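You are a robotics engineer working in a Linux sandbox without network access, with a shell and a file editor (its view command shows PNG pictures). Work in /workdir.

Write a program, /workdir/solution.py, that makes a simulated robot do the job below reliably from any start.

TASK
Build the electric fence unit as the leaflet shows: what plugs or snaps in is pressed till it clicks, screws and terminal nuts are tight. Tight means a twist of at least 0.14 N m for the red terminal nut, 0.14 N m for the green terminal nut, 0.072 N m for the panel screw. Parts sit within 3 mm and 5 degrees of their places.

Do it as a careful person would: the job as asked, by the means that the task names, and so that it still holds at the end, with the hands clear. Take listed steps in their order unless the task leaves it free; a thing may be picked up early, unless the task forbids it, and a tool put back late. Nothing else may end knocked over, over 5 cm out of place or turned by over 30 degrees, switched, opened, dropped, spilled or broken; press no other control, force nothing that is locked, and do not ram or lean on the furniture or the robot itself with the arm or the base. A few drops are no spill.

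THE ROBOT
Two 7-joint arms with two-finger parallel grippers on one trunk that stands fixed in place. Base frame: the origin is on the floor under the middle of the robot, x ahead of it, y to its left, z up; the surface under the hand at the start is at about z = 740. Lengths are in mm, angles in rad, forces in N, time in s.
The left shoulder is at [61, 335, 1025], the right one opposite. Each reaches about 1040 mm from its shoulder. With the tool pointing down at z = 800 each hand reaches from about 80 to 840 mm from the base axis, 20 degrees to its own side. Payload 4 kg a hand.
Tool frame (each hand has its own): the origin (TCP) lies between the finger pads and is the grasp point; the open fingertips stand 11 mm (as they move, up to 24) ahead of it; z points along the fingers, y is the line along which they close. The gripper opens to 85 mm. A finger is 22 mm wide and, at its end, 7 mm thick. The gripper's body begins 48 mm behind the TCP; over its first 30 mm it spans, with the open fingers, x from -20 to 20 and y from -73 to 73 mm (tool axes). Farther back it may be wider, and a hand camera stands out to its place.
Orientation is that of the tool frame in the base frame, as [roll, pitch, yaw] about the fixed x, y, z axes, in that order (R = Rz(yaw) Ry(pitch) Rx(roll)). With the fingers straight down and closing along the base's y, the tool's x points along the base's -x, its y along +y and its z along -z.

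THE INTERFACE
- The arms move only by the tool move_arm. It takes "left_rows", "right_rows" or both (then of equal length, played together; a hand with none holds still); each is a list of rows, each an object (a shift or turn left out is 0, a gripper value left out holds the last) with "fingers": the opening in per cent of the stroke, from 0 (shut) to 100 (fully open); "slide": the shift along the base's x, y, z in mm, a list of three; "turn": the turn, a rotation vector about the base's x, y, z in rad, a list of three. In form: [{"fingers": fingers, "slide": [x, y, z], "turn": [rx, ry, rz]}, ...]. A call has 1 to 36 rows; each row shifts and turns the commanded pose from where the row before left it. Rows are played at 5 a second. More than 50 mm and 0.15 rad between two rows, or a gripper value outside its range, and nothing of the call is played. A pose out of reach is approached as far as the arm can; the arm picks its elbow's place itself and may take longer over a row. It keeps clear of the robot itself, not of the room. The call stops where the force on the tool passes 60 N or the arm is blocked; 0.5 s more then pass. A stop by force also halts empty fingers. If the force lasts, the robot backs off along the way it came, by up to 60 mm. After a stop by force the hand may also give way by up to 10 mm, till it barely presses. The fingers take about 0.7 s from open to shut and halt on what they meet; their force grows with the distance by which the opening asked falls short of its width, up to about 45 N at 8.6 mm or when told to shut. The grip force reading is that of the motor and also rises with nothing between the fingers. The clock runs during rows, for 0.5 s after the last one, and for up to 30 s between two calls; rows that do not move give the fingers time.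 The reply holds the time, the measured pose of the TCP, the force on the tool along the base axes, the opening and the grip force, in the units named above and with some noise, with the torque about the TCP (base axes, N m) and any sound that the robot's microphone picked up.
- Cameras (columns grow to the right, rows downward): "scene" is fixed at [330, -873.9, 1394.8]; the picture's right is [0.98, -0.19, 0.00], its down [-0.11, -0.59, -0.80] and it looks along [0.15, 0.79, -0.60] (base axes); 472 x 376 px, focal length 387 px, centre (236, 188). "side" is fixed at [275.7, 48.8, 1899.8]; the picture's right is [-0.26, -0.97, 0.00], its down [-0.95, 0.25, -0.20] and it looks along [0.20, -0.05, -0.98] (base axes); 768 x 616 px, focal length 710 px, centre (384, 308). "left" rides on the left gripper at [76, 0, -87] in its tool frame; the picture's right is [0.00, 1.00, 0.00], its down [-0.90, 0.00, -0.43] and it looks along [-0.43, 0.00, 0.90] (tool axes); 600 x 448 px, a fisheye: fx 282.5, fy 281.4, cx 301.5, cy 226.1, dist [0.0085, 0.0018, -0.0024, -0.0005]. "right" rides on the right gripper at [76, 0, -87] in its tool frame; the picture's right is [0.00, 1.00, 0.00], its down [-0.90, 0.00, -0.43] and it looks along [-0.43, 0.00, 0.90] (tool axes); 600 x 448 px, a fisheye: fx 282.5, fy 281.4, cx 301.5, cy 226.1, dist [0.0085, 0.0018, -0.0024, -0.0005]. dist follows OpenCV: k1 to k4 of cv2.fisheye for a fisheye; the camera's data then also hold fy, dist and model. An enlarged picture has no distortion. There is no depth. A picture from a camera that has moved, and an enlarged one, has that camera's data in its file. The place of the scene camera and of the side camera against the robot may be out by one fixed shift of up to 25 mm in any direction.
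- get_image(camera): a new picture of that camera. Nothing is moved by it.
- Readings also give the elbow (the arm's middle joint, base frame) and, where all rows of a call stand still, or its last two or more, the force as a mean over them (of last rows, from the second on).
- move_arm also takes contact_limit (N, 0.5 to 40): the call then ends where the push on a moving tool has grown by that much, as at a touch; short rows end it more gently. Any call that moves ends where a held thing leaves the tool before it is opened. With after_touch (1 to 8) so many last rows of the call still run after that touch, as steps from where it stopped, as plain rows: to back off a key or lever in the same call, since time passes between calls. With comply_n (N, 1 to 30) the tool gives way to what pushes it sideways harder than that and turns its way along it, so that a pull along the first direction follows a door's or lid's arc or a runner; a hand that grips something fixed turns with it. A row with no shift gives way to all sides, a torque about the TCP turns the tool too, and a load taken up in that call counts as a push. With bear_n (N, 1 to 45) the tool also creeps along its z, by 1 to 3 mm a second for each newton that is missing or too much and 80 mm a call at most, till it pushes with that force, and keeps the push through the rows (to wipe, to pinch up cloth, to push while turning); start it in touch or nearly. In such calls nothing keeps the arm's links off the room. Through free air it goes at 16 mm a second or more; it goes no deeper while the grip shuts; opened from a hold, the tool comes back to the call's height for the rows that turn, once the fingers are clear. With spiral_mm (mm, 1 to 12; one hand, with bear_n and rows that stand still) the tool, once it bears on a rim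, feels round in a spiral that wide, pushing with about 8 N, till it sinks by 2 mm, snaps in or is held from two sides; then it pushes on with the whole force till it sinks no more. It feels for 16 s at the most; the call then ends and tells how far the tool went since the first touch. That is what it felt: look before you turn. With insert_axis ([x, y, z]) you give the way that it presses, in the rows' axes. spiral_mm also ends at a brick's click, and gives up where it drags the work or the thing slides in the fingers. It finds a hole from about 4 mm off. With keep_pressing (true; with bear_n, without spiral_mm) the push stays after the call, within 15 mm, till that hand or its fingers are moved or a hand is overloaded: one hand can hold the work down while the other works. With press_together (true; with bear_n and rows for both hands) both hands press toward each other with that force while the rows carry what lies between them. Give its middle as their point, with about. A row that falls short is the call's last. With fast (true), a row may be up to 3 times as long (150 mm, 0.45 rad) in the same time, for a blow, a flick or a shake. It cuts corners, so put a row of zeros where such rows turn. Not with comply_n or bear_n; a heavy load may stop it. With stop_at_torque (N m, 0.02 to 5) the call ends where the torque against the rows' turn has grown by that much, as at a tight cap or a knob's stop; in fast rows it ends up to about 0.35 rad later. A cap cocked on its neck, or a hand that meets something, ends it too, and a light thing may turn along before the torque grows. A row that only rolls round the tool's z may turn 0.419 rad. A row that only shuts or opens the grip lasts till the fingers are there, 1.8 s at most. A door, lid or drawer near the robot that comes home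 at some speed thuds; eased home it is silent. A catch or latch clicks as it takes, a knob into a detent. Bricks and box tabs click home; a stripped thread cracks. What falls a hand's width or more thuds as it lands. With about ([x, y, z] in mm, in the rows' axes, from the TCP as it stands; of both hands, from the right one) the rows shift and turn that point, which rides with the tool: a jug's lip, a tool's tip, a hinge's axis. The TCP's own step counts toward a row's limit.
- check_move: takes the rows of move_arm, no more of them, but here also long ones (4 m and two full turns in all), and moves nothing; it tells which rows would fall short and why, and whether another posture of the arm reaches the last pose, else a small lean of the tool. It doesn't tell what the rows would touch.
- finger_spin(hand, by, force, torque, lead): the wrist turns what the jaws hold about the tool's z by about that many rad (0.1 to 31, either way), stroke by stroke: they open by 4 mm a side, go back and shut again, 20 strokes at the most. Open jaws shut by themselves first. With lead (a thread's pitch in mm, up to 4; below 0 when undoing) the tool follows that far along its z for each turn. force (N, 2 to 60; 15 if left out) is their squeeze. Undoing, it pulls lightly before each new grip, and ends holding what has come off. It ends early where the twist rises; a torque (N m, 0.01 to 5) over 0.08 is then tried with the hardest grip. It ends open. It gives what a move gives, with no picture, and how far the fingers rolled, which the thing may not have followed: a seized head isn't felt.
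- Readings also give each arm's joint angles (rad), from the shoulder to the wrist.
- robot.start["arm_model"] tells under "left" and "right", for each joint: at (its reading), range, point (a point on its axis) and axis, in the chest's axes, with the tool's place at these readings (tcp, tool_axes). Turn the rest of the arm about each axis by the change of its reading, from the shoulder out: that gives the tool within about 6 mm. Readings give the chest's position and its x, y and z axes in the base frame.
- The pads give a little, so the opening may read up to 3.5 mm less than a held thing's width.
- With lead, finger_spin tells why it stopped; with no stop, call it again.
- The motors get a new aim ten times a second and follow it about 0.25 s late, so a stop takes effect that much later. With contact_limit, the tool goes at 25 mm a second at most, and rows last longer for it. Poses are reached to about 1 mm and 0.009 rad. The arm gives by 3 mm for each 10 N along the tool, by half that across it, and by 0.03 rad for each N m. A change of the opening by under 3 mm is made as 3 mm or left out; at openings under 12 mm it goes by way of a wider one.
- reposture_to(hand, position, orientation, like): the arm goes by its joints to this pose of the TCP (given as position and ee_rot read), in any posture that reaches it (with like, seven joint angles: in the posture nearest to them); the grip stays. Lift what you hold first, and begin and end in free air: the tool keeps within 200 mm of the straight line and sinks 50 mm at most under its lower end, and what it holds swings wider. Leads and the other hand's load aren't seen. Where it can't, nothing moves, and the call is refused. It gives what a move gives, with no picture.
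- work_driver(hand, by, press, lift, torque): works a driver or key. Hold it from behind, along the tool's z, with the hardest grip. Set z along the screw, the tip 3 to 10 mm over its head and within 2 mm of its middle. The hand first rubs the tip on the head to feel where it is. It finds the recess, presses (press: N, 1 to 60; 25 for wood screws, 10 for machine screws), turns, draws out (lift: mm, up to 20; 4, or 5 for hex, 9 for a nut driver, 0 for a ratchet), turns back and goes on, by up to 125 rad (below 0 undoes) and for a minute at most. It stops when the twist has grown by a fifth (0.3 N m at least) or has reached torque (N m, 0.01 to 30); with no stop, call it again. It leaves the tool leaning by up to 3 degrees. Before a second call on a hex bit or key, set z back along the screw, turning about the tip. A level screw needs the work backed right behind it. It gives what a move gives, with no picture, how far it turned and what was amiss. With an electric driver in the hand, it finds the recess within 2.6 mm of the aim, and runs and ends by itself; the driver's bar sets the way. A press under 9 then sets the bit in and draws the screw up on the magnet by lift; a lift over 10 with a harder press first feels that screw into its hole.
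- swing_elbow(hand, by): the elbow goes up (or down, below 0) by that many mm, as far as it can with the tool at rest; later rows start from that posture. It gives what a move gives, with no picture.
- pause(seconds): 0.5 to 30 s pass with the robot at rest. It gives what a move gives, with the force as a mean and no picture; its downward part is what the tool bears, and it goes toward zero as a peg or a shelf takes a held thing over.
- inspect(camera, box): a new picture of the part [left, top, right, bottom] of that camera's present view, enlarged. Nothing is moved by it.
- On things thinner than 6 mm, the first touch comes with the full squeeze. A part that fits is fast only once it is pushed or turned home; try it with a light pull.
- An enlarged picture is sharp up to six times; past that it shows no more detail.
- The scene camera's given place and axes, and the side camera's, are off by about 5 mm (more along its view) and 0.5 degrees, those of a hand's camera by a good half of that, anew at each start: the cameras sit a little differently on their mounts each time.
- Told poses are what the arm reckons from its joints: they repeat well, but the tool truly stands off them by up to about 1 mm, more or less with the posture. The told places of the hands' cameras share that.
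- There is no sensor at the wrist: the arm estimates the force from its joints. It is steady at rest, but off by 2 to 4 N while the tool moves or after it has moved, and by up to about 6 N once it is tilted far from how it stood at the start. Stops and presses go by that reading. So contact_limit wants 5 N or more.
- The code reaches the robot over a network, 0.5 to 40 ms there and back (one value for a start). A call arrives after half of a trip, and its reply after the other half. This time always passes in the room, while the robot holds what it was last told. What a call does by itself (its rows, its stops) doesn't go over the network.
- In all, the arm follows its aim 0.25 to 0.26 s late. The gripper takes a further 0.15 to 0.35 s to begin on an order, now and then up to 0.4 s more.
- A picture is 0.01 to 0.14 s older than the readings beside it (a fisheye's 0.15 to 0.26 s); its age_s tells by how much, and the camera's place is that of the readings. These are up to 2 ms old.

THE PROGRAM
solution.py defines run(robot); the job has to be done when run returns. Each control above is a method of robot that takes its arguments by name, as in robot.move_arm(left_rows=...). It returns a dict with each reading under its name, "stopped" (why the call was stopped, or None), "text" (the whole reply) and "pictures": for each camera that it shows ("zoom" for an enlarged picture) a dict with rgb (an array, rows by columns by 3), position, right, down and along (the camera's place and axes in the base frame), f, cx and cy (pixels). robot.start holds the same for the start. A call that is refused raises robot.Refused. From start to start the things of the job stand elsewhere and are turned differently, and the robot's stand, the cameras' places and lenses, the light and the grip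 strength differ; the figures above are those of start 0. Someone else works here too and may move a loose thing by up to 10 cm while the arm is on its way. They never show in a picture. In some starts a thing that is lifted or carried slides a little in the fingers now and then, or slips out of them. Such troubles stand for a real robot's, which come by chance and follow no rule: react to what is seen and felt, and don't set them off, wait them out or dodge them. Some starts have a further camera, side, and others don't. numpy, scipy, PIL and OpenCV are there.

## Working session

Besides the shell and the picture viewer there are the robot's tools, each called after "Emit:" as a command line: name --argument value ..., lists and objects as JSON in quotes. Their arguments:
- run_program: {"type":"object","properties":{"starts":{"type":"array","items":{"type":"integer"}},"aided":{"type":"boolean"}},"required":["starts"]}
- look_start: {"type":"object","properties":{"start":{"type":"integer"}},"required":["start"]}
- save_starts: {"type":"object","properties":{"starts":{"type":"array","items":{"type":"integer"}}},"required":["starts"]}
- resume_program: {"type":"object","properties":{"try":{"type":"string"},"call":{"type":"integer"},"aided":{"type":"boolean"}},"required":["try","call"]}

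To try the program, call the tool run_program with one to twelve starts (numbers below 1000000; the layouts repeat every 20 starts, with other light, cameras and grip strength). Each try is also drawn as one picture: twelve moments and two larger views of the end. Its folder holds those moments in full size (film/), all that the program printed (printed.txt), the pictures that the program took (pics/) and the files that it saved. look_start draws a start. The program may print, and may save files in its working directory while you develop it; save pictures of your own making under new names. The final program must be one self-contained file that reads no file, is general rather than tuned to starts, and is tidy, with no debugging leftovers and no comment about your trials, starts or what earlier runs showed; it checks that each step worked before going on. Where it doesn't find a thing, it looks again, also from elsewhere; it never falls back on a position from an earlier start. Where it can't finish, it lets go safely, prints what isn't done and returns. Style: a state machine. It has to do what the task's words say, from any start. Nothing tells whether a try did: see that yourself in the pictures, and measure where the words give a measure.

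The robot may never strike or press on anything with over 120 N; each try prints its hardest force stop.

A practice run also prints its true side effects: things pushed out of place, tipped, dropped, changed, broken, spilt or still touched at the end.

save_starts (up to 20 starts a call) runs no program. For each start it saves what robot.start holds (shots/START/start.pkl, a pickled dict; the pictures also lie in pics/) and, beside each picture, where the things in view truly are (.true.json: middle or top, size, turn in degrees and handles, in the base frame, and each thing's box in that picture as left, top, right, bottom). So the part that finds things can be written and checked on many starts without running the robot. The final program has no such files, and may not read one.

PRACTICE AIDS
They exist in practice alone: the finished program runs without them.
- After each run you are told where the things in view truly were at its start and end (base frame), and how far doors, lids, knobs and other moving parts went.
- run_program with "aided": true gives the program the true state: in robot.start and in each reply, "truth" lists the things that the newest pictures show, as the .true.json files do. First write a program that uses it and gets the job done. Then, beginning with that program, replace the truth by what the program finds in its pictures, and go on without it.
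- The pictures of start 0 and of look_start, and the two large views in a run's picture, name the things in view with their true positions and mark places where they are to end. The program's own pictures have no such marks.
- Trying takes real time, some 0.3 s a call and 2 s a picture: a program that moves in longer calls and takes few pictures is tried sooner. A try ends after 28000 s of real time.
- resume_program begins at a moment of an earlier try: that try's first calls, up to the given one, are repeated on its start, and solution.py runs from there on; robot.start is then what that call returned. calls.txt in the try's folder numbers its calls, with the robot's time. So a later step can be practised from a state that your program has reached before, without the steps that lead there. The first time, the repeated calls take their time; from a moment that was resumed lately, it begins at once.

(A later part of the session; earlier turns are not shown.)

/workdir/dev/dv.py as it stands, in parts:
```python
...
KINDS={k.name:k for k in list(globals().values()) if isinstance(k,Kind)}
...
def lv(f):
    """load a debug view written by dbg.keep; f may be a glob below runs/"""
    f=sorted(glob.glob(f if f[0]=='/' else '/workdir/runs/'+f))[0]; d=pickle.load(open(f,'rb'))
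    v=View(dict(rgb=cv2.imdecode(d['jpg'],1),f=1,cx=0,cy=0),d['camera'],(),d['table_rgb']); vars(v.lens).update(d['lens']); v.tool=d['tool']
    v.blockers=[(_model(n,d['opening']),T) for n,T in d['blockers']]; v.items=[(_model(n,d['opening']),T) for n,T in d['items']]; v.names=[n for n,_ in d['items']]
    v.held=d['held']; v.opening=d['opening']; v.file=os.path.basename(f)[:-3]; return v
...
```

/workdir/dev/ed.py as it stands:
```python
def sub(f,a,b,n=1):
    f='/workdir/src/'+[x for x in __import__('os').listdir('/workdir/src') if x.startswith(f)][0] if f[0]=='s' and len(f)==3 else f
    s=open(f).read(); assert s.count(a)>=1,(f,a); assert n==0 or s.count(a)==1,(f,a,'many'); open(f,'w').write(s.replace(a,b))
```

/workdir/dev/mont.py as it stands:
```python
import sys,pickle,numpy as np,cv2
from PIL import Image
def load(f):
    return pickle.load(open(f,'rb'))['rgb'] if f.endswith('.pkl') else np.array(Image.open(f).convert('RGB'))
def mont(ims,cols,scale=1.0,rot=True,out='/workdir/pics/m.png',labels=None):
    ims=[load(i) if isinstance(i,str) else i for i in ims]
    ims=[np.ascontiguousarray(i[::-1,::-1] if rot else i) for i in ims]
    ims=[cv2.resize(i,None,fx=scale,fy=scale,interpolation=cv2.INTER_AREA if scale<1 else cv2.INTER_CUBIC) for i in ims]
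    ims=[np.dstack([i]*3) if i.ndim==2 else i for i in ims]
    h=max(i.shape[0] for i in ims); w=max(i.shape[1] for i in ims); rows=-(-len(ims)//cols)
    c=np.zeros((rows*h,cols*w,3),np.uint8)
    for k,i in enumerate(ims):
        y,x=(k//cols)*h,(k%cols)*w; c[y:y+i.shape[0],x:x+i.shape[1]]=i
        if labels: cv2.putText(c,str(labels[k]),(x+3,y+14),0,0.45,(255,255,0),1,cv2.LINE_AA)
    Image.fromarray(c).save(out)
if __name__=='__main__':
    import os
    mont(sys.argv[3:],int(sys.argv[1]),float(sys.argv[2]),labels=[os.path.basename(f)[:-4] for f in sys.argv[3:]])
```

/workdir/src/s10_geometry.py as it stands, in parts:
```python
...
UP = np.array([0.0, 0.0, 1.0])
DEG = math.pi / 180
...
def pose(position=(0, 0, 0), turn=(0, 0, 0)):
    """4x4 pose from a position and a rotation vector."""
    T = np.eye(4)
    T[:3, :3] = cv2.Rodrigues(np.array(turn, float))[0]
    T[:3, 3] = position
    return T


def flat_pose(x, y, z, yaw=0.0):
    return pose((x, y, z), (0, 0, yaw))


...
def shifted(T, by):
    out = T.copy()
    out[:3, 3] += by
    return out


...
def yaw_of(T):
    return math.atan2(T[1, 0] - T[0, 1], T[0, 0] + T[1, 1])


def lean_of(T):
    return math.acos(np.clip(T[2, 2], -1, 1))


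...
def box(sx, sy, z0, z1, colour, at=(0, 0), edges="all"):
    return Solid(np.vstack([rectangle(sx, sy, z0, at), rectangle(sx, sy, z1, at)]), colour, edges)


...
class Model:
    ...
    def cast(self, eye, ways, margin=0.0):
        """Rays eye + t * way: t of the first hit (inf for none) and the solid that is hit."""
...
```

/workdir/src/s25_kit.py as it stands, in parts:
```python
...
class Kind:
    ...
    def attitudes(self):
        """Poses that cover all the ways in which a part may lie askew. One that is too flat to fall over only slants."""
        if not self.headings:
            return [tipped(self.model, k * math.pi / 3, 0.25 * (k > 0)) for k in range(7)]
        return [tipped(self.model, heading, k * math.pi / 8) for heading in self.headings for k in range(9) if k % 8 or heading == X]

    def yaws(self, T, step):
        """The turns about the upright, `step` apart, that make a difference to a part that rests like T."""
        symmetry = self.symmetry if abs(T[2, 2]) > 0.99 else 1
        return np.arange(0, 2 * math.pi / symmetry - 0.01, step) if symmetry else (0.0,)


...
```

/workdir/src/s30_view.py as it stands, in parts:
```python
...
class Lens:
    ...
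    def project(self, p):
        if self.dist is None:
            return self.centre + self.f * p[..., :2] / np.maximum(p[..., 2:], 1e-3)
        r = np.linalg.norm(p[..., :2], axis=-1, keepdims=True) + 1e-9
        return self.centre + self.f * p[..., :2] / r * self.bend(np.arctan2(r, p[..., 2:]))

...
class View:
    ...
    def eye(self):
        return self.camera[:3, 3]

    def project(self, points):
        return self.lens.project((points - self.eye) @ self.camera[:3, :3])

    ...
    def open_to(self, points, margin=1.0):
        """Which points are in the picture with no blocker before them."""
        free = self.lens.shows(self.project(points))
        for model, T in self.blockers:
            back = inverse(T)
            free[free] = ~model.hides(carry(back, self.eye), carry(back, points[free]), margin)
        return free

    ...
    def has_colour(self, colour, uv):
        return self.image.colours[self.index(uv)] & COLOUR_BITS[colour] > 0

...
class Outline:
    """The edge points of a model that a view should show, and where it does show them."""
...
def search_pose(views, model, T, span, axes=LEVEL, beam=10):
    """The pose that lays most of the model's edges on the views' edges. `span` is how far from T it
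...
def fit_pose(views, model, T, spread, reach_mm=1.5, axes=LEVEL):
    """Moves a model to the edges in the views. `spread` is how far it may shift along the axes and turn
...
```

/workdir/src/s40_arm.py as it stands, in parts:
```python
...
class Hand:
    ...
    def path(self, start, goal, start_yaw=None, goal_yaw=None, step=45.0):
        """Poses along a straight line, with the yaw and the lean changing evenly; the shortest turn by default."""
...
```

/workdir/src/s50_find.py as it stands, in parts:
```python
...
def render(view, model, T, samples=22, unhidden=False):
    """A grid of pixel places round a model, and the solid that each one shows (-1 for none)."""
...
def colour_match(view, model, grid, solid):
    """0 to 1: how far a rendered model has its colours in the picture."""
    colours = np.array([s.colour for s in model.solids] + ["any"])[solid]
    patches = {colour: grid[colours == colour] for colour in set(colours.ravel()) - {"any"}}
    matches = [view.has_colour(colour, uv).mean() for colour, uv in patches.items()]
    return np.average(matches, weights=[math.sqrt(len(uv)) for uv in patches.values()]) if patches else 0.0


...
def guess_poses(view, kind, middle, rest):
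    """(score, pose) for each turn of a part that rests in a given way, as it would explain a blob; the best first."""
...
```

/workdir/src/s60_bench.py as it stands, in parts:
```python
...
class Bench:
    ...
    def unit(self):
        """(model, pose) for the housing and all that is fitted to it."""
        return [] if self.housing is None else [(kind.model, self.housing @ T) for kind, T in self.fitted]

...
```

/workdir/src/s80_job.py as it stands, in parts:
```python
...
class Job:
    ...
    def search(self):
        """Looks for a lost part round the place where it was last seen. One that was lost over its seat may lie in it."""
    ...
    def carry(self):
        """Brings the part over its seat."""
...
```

```bash
cd /workdir/dev; cat > e4.py <<'EOF'
from ed import sub
sub('s50','''def disentangle(views, kind, T):
    """Tries all attitudes for a part that is about at T and may lie askew on other things.
    Gives the pose that accounts for the most edges, and its score."""
    model, slack, fits = kind.model, 4 + kind.size.mean() / 4, []
    grid, solid = render(views[0], model, T)
    for attitude in kind.attitudes():
        rest = shifted(attitude, (carry(T, model.middle) - carry(attitude, model.middle)) * UP)
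        for _, guess in guess_poses(views[0], kind, grid[solid >= 0].mean(0), rest)[:4]:
            guess = search_pose(views, model, guess, (slack, slack, slack, 0.2))
            found, share = fit_pose(views, model, guess, (3, 3, 3, 0.15, 0.15, 0.2), slack / 3)
            score = share * np.mean([colour_match(view, model, *render(view, model, found, unhidden=True)) for view in views])
            fits.append((score * sum(Outline(view, model, found).expected for view in views) ** 0.5, found, score))
''','''def guesses_by_shape(view, kind, T):
    """Poses about at T, tipped over more and more, that would explain what a view from above shows there."""
    grid, solid = render(view, kind.model, T)
    for attitude in kind.attitudes():
        rest = shifted(attitude, (carry(T, kind.model.middle) - carry(attitude, kind.model.middle)) * UP)
        yield from (guess for _, guess in guess_poses(view, kind, grid[solid >= 0].mean(0), rest)[:4])


def guesses_by_colour(views, kind, middle, most=16):
    """Poses about a point, of any attitude and unlike each other, at which the most of a part has its colours in the views."""
    model, cell = kind.model, np.linalg.norm(kind.size) / 20
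    colours = np.array([solid.colour for solid in model.solids])
    steps = np.argwhere(np.ones((19, 19, 19))) - 9
    steps = steps[np.linalg.norm(steps, axis=1) <= 9]
    turns = Rotation.from_euler("ZYZ", [(azimuth, tilt, spin) for tilt in np.linspace(0, math.pi, 13)[:None if kind.headings else 4]
                                        for azimuth in np.linspace(0, 2 * math.pi, max(round(24 * math.sin(tilt)), 1), False)
                                        for spin in kind.yaws(np.eye(4), math.pi / 12)])
    totals = np.zeros((len(turns), len(steps)), np.float32)
    for view in views:
        way = unit(middle - view.eye)
        axes = np.array([unit(np.cross(view.camera[:3, 1], way)), unit(np.cross(way, np.cross(view.camera[:3, 1], way)))])
        patch = middle + cell * (np.moveaxis(np.indices((39, 39)), 0, -1) - 19) @ axes
        rays = (patch[9:-9, 9:-9] - view.eye).reshape(-1, 3)
        hits = [model.cast(model.middle + (view.eye - middle) @ R, rays @ R) for R in turns.as_matrix()]
        drawn = np.array([np.where(np.isfinite(depth), colours[solid], "") for depth, solid in hits])
        shown = view.open_to((patch - way * kind.size.min() / 2).reshape(-1, 3)).reshape(39, 39)
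        row, column = np.round(steps @ axes.T + 9).astype(int).T
        for colour in kind.colours:
            fits = np.where(view.has_colour(colour, view.project(patch)), 1, -1).astype(np.float32) * shown
            windows = np.lib.stride_tricks.sliding_window_view(fits, (21, 21)).reshape(19 * 19, -1)
            totals += ((drawn == colour).astype(np.float32) @ windows.T)[:, 19 * row + column]
    best = totals.max(1)
    for _ in range(most):
        k = best.argmax()
        T = pose(turn=turns[k].as_rotvec())
        yield shifted(T, middle + cell * steps[totals[k].argmax()] - carry(T, model.middle))
        best[(turns * turns[k].inv()).magnitude() < 0.45] = -np.inf


def disentangle(views, kind, T):
    """Tries all attitudes for a part that is about at T and may lie askew on other things.
    Gives the pose that accounts for the most edges, and its score."""
    model, slack, fits = kind.model, 4 + kind.size.mean() / 4, []
    for guesses, span in ((guesses_by_shape(views[0], kind, T), slack), (guesses_by_colour(views, kind, carry(T, model.middle)), slack / 3)):
        for guess in guesses:
            guess = search_pose(views, model, guess, (span, span, span, 0.2))
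            found, share = fit_pose(views, model, guess, (3, 3, 3, 0.15, 0.15, 0.2), slack / 3)
            score = share * np.mean([colour_match(view, model, *render(view, model, found, unhidden=True)) for view in views])
            fits.append((score * sum(Outline(view, model, found).expected for view in views) ** 0.5, found, score))
''')
sub('s25','[box(44.1, 17.6, 0, 53.9, "black")]','[box(44.1, 17.6, 0.3, 53.9, "black")]')
EOF
python3 e4.py
cat > x32.py <<'EOF'
from dv import *
import time,re
def cases(pattern):
    for d in sorted(glob.glob('/workdir/runs/'+pattern)):
        L=[l for l in open(d+'/log.txt') if not l.lstrip().startswith('~')]
        fs=sorted(glob.glob(d+'/v*_slant_*.vw'),key=lambda f:int(os.path.basename(f)[1:].split('_')[0])); groups=[]
        for f in fs:
            n=int(os.path.basename(f)[1:].split('_')[0])
            if groups and n==groups[-1][-1][0]+1: groups[-1].append((n,f))
            else: groups.append([(n,f)])
        mo=[i for i,l in enumerate(L) if 'made out' in l]
        for g,i in zip(groups,mo):
            if 'askew' in L[i-1] and ':' in L[i-1] and 'sight' in L[i+1]:
                m=re.search(r'sight \[(.*?)\] (\S+)',L[i+1]); 
                yield d.split('/')[-1],[f for _,f in g],np.array(m.group(1).split(),float),float(m.group(2)),L[i-1].split()[2],L[i].split()[-1]
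def start_pose(v,dxyz,dyaw):
    kind=KINDS[v.names[0]]; T=v.items[0][1]
    return kind,flat_pose(*(T[:3,3]-dxyz),yaw_of(T)-dyaw*DEG)
def rate(views,kind,guess,span):
    model=kind.model; slack=4+kind.size.mean()/4
    guess=search_pose(views,model,guess,(span,span,span,0.2)); found,share=fit_pose(views,model,guess,(3,3,3,0.15,0.15,0.2),slack/3)
    score=share*np.mean([colour_match(view,model,*render(view,model,found,unhidden=True)) for view in views])
    return score*sum(Outline(view,model,found).expected for view in views)**0.5,found,score
if __name__=='__main__':
    out={}
    for pat in sys.argv[2:]:
      for run,fs,dxyz,dyaw,old,sc in cases(pat):
        views=[lv(f) for f in fs]; kind,T=start_pose(views[0],dxyz,dyaw); t=time.time()
        G=list(guesses_by_colour(views,kind,carry(T,kind.model.middle))); t1=time.time()-t
        R=[rate(views,kind,g,(4+kind.size.mean()/4)/3) for g in G]; k=int(np.argmax([r[0] for r in R])); w,F,s=R[k]
        print(run[4:],views[0].file,len(views),'old',old,'new',f'{lean_of(F)/DEG:.0f}:{w:.1f}/{s:.2f} #{k}',f'[{t1:.0f}+{time.time()-t-t1:.0f}s]',flush=True)
        out[run,views[0].file]=(fs,kind.name,F,s)
    pickle.dump(out,open(sys.argv[1],'wb'))
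EOF
export OMP_NUM_THREADS=1; (timeout 560 python3 x32.py a.pk '037_start17[356]' '037_start160' > a.txt 2>&1 &) ; timeout 560 python3 x32.py b.pk '037_start167' '037_start170' > b.txt 2>&1; sleep 5; cat a.txt b.txt
```

```text
start173 v053_slant_transformer 3 old 134:14.0/0.41 new 134:17.6/0.57 #0 [4+11s]
start173 v062_slant_transformer 3 old 148:7.0/0.22 new 125:17.9/0.56 #0 [3+13s]
start173 v070_slant_transformer 3 old 146:6.3/0.20 new 125:18.4/0.58 #0 [3+14s]
start173 v078_slant_transformer 3 old 135:1.2/0.04 new 15:0.9/0.05 #15 [3+11s]
start173 v118_slant_transformer 3 old 125:15.6/0.48 new 125:19.0/0.61 #0 [3+13s]
start173 v127_slant_transformer 3 old 129:4.9/0.18 new 127:14.0/0.45 #0 [3+11s]
start173 v135_slant_transformer 3 old 154:1.0/0.03 new 76:0.9/0.03 #8 [3+12s]
start175 v053_slant_transformer 3 old 70:5.7/0.18 new 63:16.7/0.55 #2 [4+16s]
start175 v061_slant_transformer 3 old 164:1.2/0.04 new 49:0.9/0.03 #4 [3+13s]
start175 v069_slant_transformer 3 old 162:1.2/0.04 new 30:0.9/0.03 #5 [3+15s]
start175 v109_slant_transformer 3 old 155:1.2/0.04 new 44:0.7/0.02 #13 [3+13s]
start175 v117_slant_transformer 3 old 94:8.3/0.28 new 63:16.3/0.56 #0 [3+11s]
start175 v242_slant_redrocker 3 old 1:22.5/0.72 new 1:22.4/0.72 #0 [3+15s]
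start175 v265_slant_blackrocker 3 old 1:14.5/0.47 new 1:14.0/0.45 #4 [2+14s]
start175 v316_slant_lamp 3 old 42:17.9/0.61 new 42:17.7/0.60 #0 [0+11s]
start176 v065_slant_transformer 3 old 137:4.2/0.14 new 67:20.6/0.60 #0 [3+13s]
start176 v073_slant_transformer 3 old 157:4.1/0.13 new 67:21.2/0.61 #0 [3+16s]
start176 v081_slant_transformer 3 old 137:4.4/0.15 new 67:20.4/0.59 #0 [3+13s]
start176 v121_slant_transformer 3 old 135:3.6/0.11 new 67:20.4/0.57 #0 [3+13s]
start176 v129_slant_transformer 3 old 151:4.2/0.13 new 67:20.8/0.58 #0 [3+14s]
start176 v137_slant_transformer 3 old 151:4.0/0.12 new 67:22.5/0.63 #2 [4+14s]
start176 v145_slant_transformer 3 old 160:3.7/0.12 new 67:20.6/0.58 #0 [3+14s]
start176 v171_slant_board 3 old 0:26.3/0.60 new 0:26.2/0.60 #0 [1+12s]
start176 v285_slant_panel 3 old 1:33.1/0.84 new 1:33.1/0.84 #1 [3+12s]
start176 v299_slant_screw 3 old 80:10.6/0.56 new 93:4.6/0.24 #13 [0+6s]
start167 v070_slant_capacitor 3 old 155:10.7/0.47 new 91:20.6/0.71 #0 [3+12s]
start167 v079_slant_capacitor 3 old 92:7.6/0.27 new 90:22.2/0.77 #0 [2+12s]
start167 v087_slant_capacitor 3 old 155:10.1/0.43 new 90:20.7/0.72 #0 [3+13s]
start167 v096_slant_capacitor 3 old 91:7.5/0.27 new 90:21.8/0.75 #0 [3+10s]
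start167 v104_slant_capacitor 3 old 91:7.2/0.26 new 90:23.6/0.82 #0 [3+11s]
start167 v112_slant_capacitor 3 old 91:7.4/0.26 new 90:23.8/0.83 #0 [3+11s]
start167 v152_slant_capacitor 3 old 92:6.9/0.24 new 90:21.6/0.75 #0 [3+13s]
start167 v255_slant_siren 3 old 26:26.7/0.82 new 26:26.8/0.82 #0 [0+13s]
start167 v273_slant_siren 3 old 86:10.6/0.38 new 98:10.5/0.42 #9 [0+11s]
start167 v319_slant_redfuse 3 old 90:21.0/0.92 new 90:20.9/0.92 #5 [2+10s]
start167 v327_slant_redfuse 3 old 90:21.1/0.91 new 90:21.1/0.91 #6 [2+12s]
start167 v335_slant_redfuse 3 old 90:17.5/0.76 new 90:17.7/0.76 #11 [2+13s]
start167 v343_slant_redfuse 3 old 90:20.8/0.89 new 90:21.0/0.90 #0 [2+10s]
start167 v351_slant_redfuse 3 old 90:20.5/0.91 new 91:20.6/0.91 #12 [2+11s]
start167 v359_slant_redfuse 3 old 90:20.1/0.89 new 90:20.5/0.91 #0 [2+10s]
start167 v367_slant_redfuse 3 old 94:15.3/0.63 new 90:21.1/0.90 #4 [2+11s]
start167 v377_slant_yellowfuse 3 old 95:15.9/0.66 new 87:19.6/0.82 #11 [2+12s]
start167 v386_slant_yellowfuse 3 old 90:21.7/0.85 new 90:22.1/0.86 #8 [2+14s]
start167 v418_slant_yellowfuse 3 old 90:19.1/0.84 new 90:19.2/0.85 #7 [2+10s]
start167 v478_slant_yellowfuse 3 old 178:5.0/0.28 new 104:9.0/0.60 #5 [2+7s]
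start167 v486_slant_yellowfuse 3 old 91:14.1/0.62 new 91:14.4/0.63 #0 [2+16s]
start167 v531_slant_panel 3 old 0:31.0/0.84 new 0:30.7/0.83 #0 [3+12s]
start170 v053_slant_transformer 3 old 91:18.6/0.50 new 91:20.5/0.58 #0 [3+13s]
start170 v109_slant_siren 3 old 0:21.5/0.72 new 0:21.2/0.71 #9 [0+10s]
start170 v171_slant_panel 3 old 0:33.1/0.86 new 0:32.6/0.85 #0 [3+12s]
start170 v192_slant_screw 3 old 48:5.0/0.39 new 103:4.8/0.24 #9 [0+9s]
start170 v201_slant_screw 3 old 54:5.8/0.40 new 88:4.1/0.22 #10 [0+8s]
start170 v210_slant_screw 3 old 155:2.0/0.09 new 99:2.9/0.14 #0 [0+9s]
start170 v218_slant_screw 3 old 28:5.4/0.36 new 110:4.4/0.22 #9 [0+9s]
start170 v227_slant_screw 3 old 1:10.8/0.72 new 74:3.2/0.17 #1 [0+8s]
start170 v252_slant_redrocker 3 old 13:20.8/0.72 new 13:20.0/0.70 #1 [2+12s]
```

```bash
cd /workdir; ls; wc -l src/*; ps aux | grep python | head
```

```text
dev
old
pics
runs
shots
solution.py
src
start0
    12 src/s00_head.py
   175 src/s10_geometry.py
   139 src/s20_models.py
   120 src/s25_kit.py
   270 src/s30_view.py
   267 src/s40_arm.py
   284 src/s50_find.py
   280 src/s60_bench.py
   266 src/s70_plan.py
   623 src/s80_job.py
  2436 total
agent    19725  0.0  0.0   7696  3332 ?        S    01:34   0:00 timeout 560 python3 x32.py a.pk 037_start17[356] 037_start160
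agent    19755  0.0  0.0   4320  2676 ?        S    01:42   0:00 grep python
```

```bash
cd /workdir; cat src/s40_arm.py
```

```text
# ----------------------------------------------------------------------------
# The arms
# ----------------------------------------------------------------------------

POINTING_DOWN = pose(turn=(0, math.pi, 0))
WRIST_LENGTH = 309.5
UPPER_ARM, FOREARM = 420.6, 315.0
HIGHEST_ELBOW = (50.0, 417.6)
REACH = (262.0, 724.0)
STROKE = 85.0
CAMERA_PITCH = 0.445
NOMINAL_MOUNT = np.array([[0, -math.cos(CAMERA_PITCH), -math.sin(CAMERA_PITCH), 76.0],
                          [1, 0, 0, 0],
                          [0, -math.sin(CAMERA_PITCH), math.cos(CAMERA_PITCH), -87.5],
                          [0, 0, 0, 1]])
CLEAR_VIEW = (158, 4, 442, 288)


class Setback(Exception):
    """Something did not go as it should; the message says what."""


def tool_pose(position, yaw=0.0, lean=(0, 0, 0)):
    """The tool pointing down, turned by yaw (0: camera towards the robot), then leant."""
    return pose(position, lean) @ pose(turn=(0, 0, yaw)) @ POINTING_DOWN


def yaw_and_lean(T):
    """Inverse of tool_pose for the tool's orientation."""
    axis = np.array([T[1, 2], -T[0, 2], 0])
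    lean = unit(axis) * math.atan2(np.linalg.norm(axis), -T[2, 2])
    return yaw_of(pose(turn=-lean) @ T @ POINTING_DOWN), lean


class Hand:
    """One arm with its gripper and camera: its last readings, and moves to absolute poses.
    `latched` tells whether the last sound at its work was that of a catch taking, not of one coming loose."""

    def __init__(self, robot, name):
        self.robot, self.name = robot, name
        self.side = 1 if name == "left" else -1
        self.shoulder = np.array(robot.start["chest position"]) + robot.start["arm_model"][name]["point"][1]
        self.fisheye = Lens(robot.get_image(camera=name)["pictures"][name])
        self.mount = NOMINAL_MOUNT
        self.table_rgb = TABLE_RGB
        self.latched = False
        self.tangled = False
        self.read(robot.start)

    def read(self, reply):
        self.reply = reply
        self.pose = pose(reply[self.name + "_position"], Rotation.from_euler("xyz", reply[self.name + "_ee_rot"]).as_rotvec())
        self.force = np.array(reply[self.name + "_force"], float)
        self.opening = float(reply[self.name + "_grip_width"])
        self.elbow = np.array(reply[self.name + "_elbow"], float)
        joints = reply[self.name + "_joint angles"]
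        self.tangled |= np.abs(joints[:5:2]).max() > 2.3 or joints[1] < -0.3 or "at its end" in reply.get("text", "")
        forearm = self.position - WRIST_LENGTH * self.pose[:3, 2] - self.elbow
        wound = math.atan2(forearm[1], forearm[0]) + self.side * (math.pi - joints[6])
        self.yaw = wound + wrap(yaw_and_lean(self.pose)[0] - wound)
        for sound in re.findall("snap|click|pop", str(reply.get("heard"))):
            self.latched = sound != "pop"
        #D trace(self, reply)
        return reply

    @property
    def position(self):
        return self.pose[:3, 3].copy()

    def stretch(self, T):
        """Distance from the shoulder to the wrist when the tool is at T. It counts for less where the
        upper arm would stand nearly upright, as the shoulder's joints wind up there."""
        x, y, z = T[:3, 3] - WRIST_LENGTH * T[:3, 2] - self.shoulder
        room = math.dist((math.hypot(x, y), z), HIGHEST_ELBOW) - FOREARM
        return min(math.hypot(x, y, z), REACH[0] + 4 * room)

    def bearing(self, position):
        return math.atan2(position[1] - self.shoulder[1], position[0] - self.shoulder[0])

    def twist(self, T):
        """How far the last joint is from the middle of its range when the tool is at T."""
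        return wrap(yaw_and_lean(T)[0] - self.bearing(T[:3, 3] - WRIST_LENGTH * T[:3, 2]) - math.pi)

    def winding(self, T):
        """T's yaw, counted so that the wrist stays within its range."""
        return self.bearing(T[:3, 3] - WRIST_LENGTH * T[:3, 2]) + self.side * math.pi + self.twist(T)

    def can_take(self, T):
        """Whether the arm, with its elbow up, can hold the tool at T."""
        wrist = T[:3, 3] - WRIST_LENGTH * T[:3, 2] - self.shoulder
        length = np.linalg.norm(wrist)
        if not REACH[0] - 1 < self.stretch(T) < REACH[1] + 1:
            return False
        slope = math.asin(wrist[2] / length) - math.acos((FOREARM ** 2 + length ** 2 - UPPER_ARM ** 2) / (2 * FOREARM * length))
        forearm = math.cos(slope) * unit(wrist * (1, 1, 0)) + math.sin(slope) * UP
        return forearm @ T[:3, 2] > math.cos(1.9) and abs(self.twist(T)) < 2.85

    def within_reach(self, T, pivot=None, reach=REACH):
        """T, leant about a pivot (or its TCP) as far as it takes to bring the wrist within reach."""
        limit = np.clip(self.stretch(T), *reach)
        way = np.sign(self.stretch(T) - limit)
        if way == 0:
            return T
        pivot = T[:3, 3] if pivot is None else pivot
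        axis = way * np.cross(unit((pivot - self.shoulder) * (1, 1, 0)), UP)
        low, high = 0.0, 1.0
        for _ in range(11):
            middle = (low + high) / 2
            beyond = way * (self.stretch(turned_about(T, pivot, middle * axis)) - limit) > 0
            low, high = (middle, high) if beyond else (low, middle)
        return turned_about(T, pivot, high * axis)

    def path(self, start, goal, start_yaw=None, goal_yaw=None, step=45.0):
        """Poses along a straight line, with the yaw and the lean changing evenly; the shortest turn by default."""
        (yaw0, lean0), (yaw1, lean1) = yaw_and_lean(start), yaw_and_lean(goal)
        yaw0, yaw1 = (yaw0, yaw0 + wrap(yaw1 - yaw0)) if start_yaw is None else (start_yaw, goal_yaw)
        shift = goal[:3, 3] - start[:3, 3]
        stretches = (*REACH, self.stretch(start), self.stretch(goal))
        reach = (min(stretches) - 0.5, max(stretches) + 0.5)
        count = math.ceil(max(np.linalg.norm(shift) / step, math.hypot(yaw1 - yaw0, *(lean1 - lean0)) / 0.135, 1))
        return [self.within_reach(tool_pose(start[:3, 3] + s * shift, yaw0 + s * (yaw1 - yaw0), lean0 + s * (lean1 - lean0)), reach=reach)
                for s in np.arange(1, count + 1) / count]

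    def rows(self, poses, longest=(48, 0.147)):
        """The rows that lead through some poses: one for each, or as many as keep its shift and its turn short enough."""
        rows = []
        for a, b in zip([self.pose, *poses], poses):
            step = np.array([(b - a)[:3, 3], turn_between(a, b)])
            count = math.ceil(max(*np.linalg.norm(step, axis=1) / longest, 1))
            rows += [dict(zip(("slide", "turn"), (step / count).tolist())) for _ in range(count)]
        return rows

    def can_follow(self, poses):
        some = poses[::-1][::len(poses) // 36 + 1][::-1]
        return "fall short" not in self.robot.check_move(**{self.name + "_rows": self.rows(some, math.inf)})["text"]

    def play(self, poses, opening=None, rest=0, **options):
        """Goes through some poses, then stands still for `rest` rows. True where nothing cut that short."""
        rows = self.rows(poses) + [{"slide": [0, 0, 0]} for _ in range(rest)]
        if opening is not None:
            rows[0]["fingers"] = float(np.clip(100 * opening / STROKE, 0, 100))
        for first in range(0, len(rows), 36):
            reply = self.read(self.robot.move_arm(**{self.name + "_rows": rows[first:first + 36]}, **options))
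            if reply["stopped"] or "out of reach" in reply["text"]:
                return False
        return True

    def go(self, poses, opening=None, **options):
        """Plays poses that must all be reached."""
        if not self.play(poses, opening, **options):
            raise Setback(f"the {self.name} hand was stopped: {self.reply['stopped'] or 'out of reach'}")

    def column(self, T, start, end, step):
        """Poses straight over T, from one height of the TCP (left out) to another."""
        heights = np.linspace(start, end, math.ceil(abs(end - start) / step) + 1)[1:]
        reach = (min(REACH[0], self.stretch(T)) - 3, max(REACH[1], self.stretch(T)) + 3)
        return [self.within_reach(shifted(T, (z - T[2, 3]) * UP), reach=reach) for z in heights]

    def rise(self, by, step=20.0):
        self.go(self.column(self.pose, self.position[2], self.position[2] + by, step))

    def back_off(self, by):
        """Rises as far as it can, and makes room with the elbow where a joint is at its end."""
        top = self.position[2] + by
        for _ in range(3):
            if self.position[2] > top - 2 or self.play(self.column(self.pose, self.position[2], top, 12)):
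                return
            self.raise_elbow()

    def descend(self, goal, slow=0.0, limit=9.0):
        """Goes straight down to a pose, gently over the last `slow` mm. False where it touches something first."""
        top = self.position[2]
        near = min(goal[2, 3] + slow, top)
        poses = self.column(goal, top, near, 5.0) + self.column(goal, near, goal[2, 3], 1.5)
        return top < goal[2, 3] + 0.5 or self.play(poses, contact_limit=limit)

    def fly(self, goal, relief, opening=None, load=None):
        """Goes to a pose, or as near over it as is clear of the things on the table; first up, if need be.
        `load` are points of what the hand holds, in the tool's frame."""
        if self.tangled:
            self.unwind()
        widths = {round(self.opening), round(self.opening if opening is None else opening)}
        points = np.vstack([gripper_points(width)[0][::2] for width in widths] + ([] if load is None else [load]))

        def raised(T, level):
            return self.within_reach(shifted(T, max(level - T[2, 3], 0) * UP))

        def across(start, level, step):
            end = raised(goal, level)
            return self.path(start, end, self.yaw, self.winding(end), step)

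        level = min(self.position[2], goal[2, 3])
        while level < TABLE + 400:
            start = raised(self.pose, level)
            lack = 10 + max(relief.over(carry(T, points), 12) for T in [start, *across(start, level, 15)])
            if lack <= 0:
                break
            level += max(lack, 5)
        if level > self.position[2] + 1:
            self.rise(level - self.position[2], 30 if load is None else 18)
        self.go(across(self.pose, level, 45 if load is None else 30), opening, rest=2)

    def unwind(self):
        """Goes up into free air, and there into a posture in which each joint has room."""
        height = TABLE + 350
        self.back_off(height - self.position[2])
        if self.position[2] > TABLE + 250:
            self.read(self.robot.reposture_to(hand=self.name, position=[480, self.shoulder[1], height],
                                              orientation=[math.pi, 0, 0], like=[0, 0.25, 0, 1.45, 0, 1.45, 0]))
        self.tangled = False

    def press(self, force, **options):
        """Pushes straight down with this force."""
        self.play([], rest=6, bear_n=force, insert_axis=[0, 0, -1], **options)

    def ease(self):
        """Takes the strain off after a hard push, so that the hand does not spring aside as it lets go."""
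        self.press(4, comply_n=2)

    def spin(self, **options):
        return self.read(self.robot.finger_spin(hand=self.name, **options))

    def raise_elbow(self):
        self.read(self.robot.swing_elbow(hand=self.name, by=300))

    def trim(self, goal):
        """Brings the tool exactly over a pose nearby. The arm leaves out tiny steps, so it goes by a detour."""
        goal = self.within_reach(shifted(goal, max(self.position[2] - goal[2, 3], 0) * UP), reach=(REACH[0] - 3, REACH[1] + 3))
        for _ in range(3):
            miss, turn = goal[:3, 3] - self.position, np.linalg.norm(turn_between(self.pose, goal))
            if np.linalg.norm(miss[:2]) < 0.7 and abs(miss[2]) < 1.5 and turn < 0.3 * DEG:
                return
            detour = turned_about(goal, goal[:3, 3], UP * (1.2 * DEG if turn > 0.15 * DEG else 0))
            self.go(self.path(self.pose, shifted(detour, (0, 1.5, 3)), step=15) + [goal], rest=2)

    def grip(self, opening):
        self.play([], opening, rest=1)
        return self.opening

    def look(self, points=None, blockers=(), box=None):
        """A picture; enlarged to a box, or to just hold `points`, if given. The arm must be at rest."""
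        if points is not None:
            uv = self.fisheye.project(carry(inverse(self.pose @ self.mount), points))
            low, high = (np.clip(bound, 40, self.fisheye.size - 40) for bound in (uv.min(0), uv.max(0)))
            half = np.maximum((high - low) / 2, 40)
            box = (*np.maximum((low + high) / 2 - half, 0), *np.minimum((low + high) / 2 + half, self.fisheye.size))
        if box is None:
            picture = self.robot.get_image(camera=self.name)["pictures"][self.name]
        else:
            picture = self.robot.inspect(camera=self.name, box=[int(v) for v in box])["pictures"]["zoom"]
        axes = np.stack([picture["right"], picture["down"], picture["along"]], 1)
        tool = pose(self.position, Rotation.from_matrix(axes @ NOMINAL_MOUNT[:3, :3].T).as_rotvec())
        table_rgb = table_colour(np.asarray(picture["rgb"]))
        self.table_rgb = self.table_rgb if table_rgb is None else table_rgb
        fingers = (gripper_model(round(self.opening), False), tool)
        return View(picture, tool @ self.mount, [*blockers, fingers], self.table_rgb, tool)

    def look_at(self, model, T, border, blockers=()):
        """An enlarged picture of a model at a pose, with a border round it."""
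        corners = itertools.product(*zip(model.low - (border, border, 0), model.high + (border, border, 0)))
        return self.look(carry(T, list(corners)), blockers)

    def viewpoint(self, target, distance, twist=0.0, lean=(0, 0, 0), aside=0.16):
        """The tool's pose from which the camera has `target` in the middle of its clear view."""
        T = tool_pose((0, 0, 0), self.bearing(target) + math.pi + twist, lean)
        sight = carry(T, NOMINAL_MOUNT[:3, 3] + distance * unit((-aside, 0, 1)))
        return self.within_reach(shifted(T, target - sight), np.asarray(target, float), (REACH[0] + 20, REACH[1] - 10))
```

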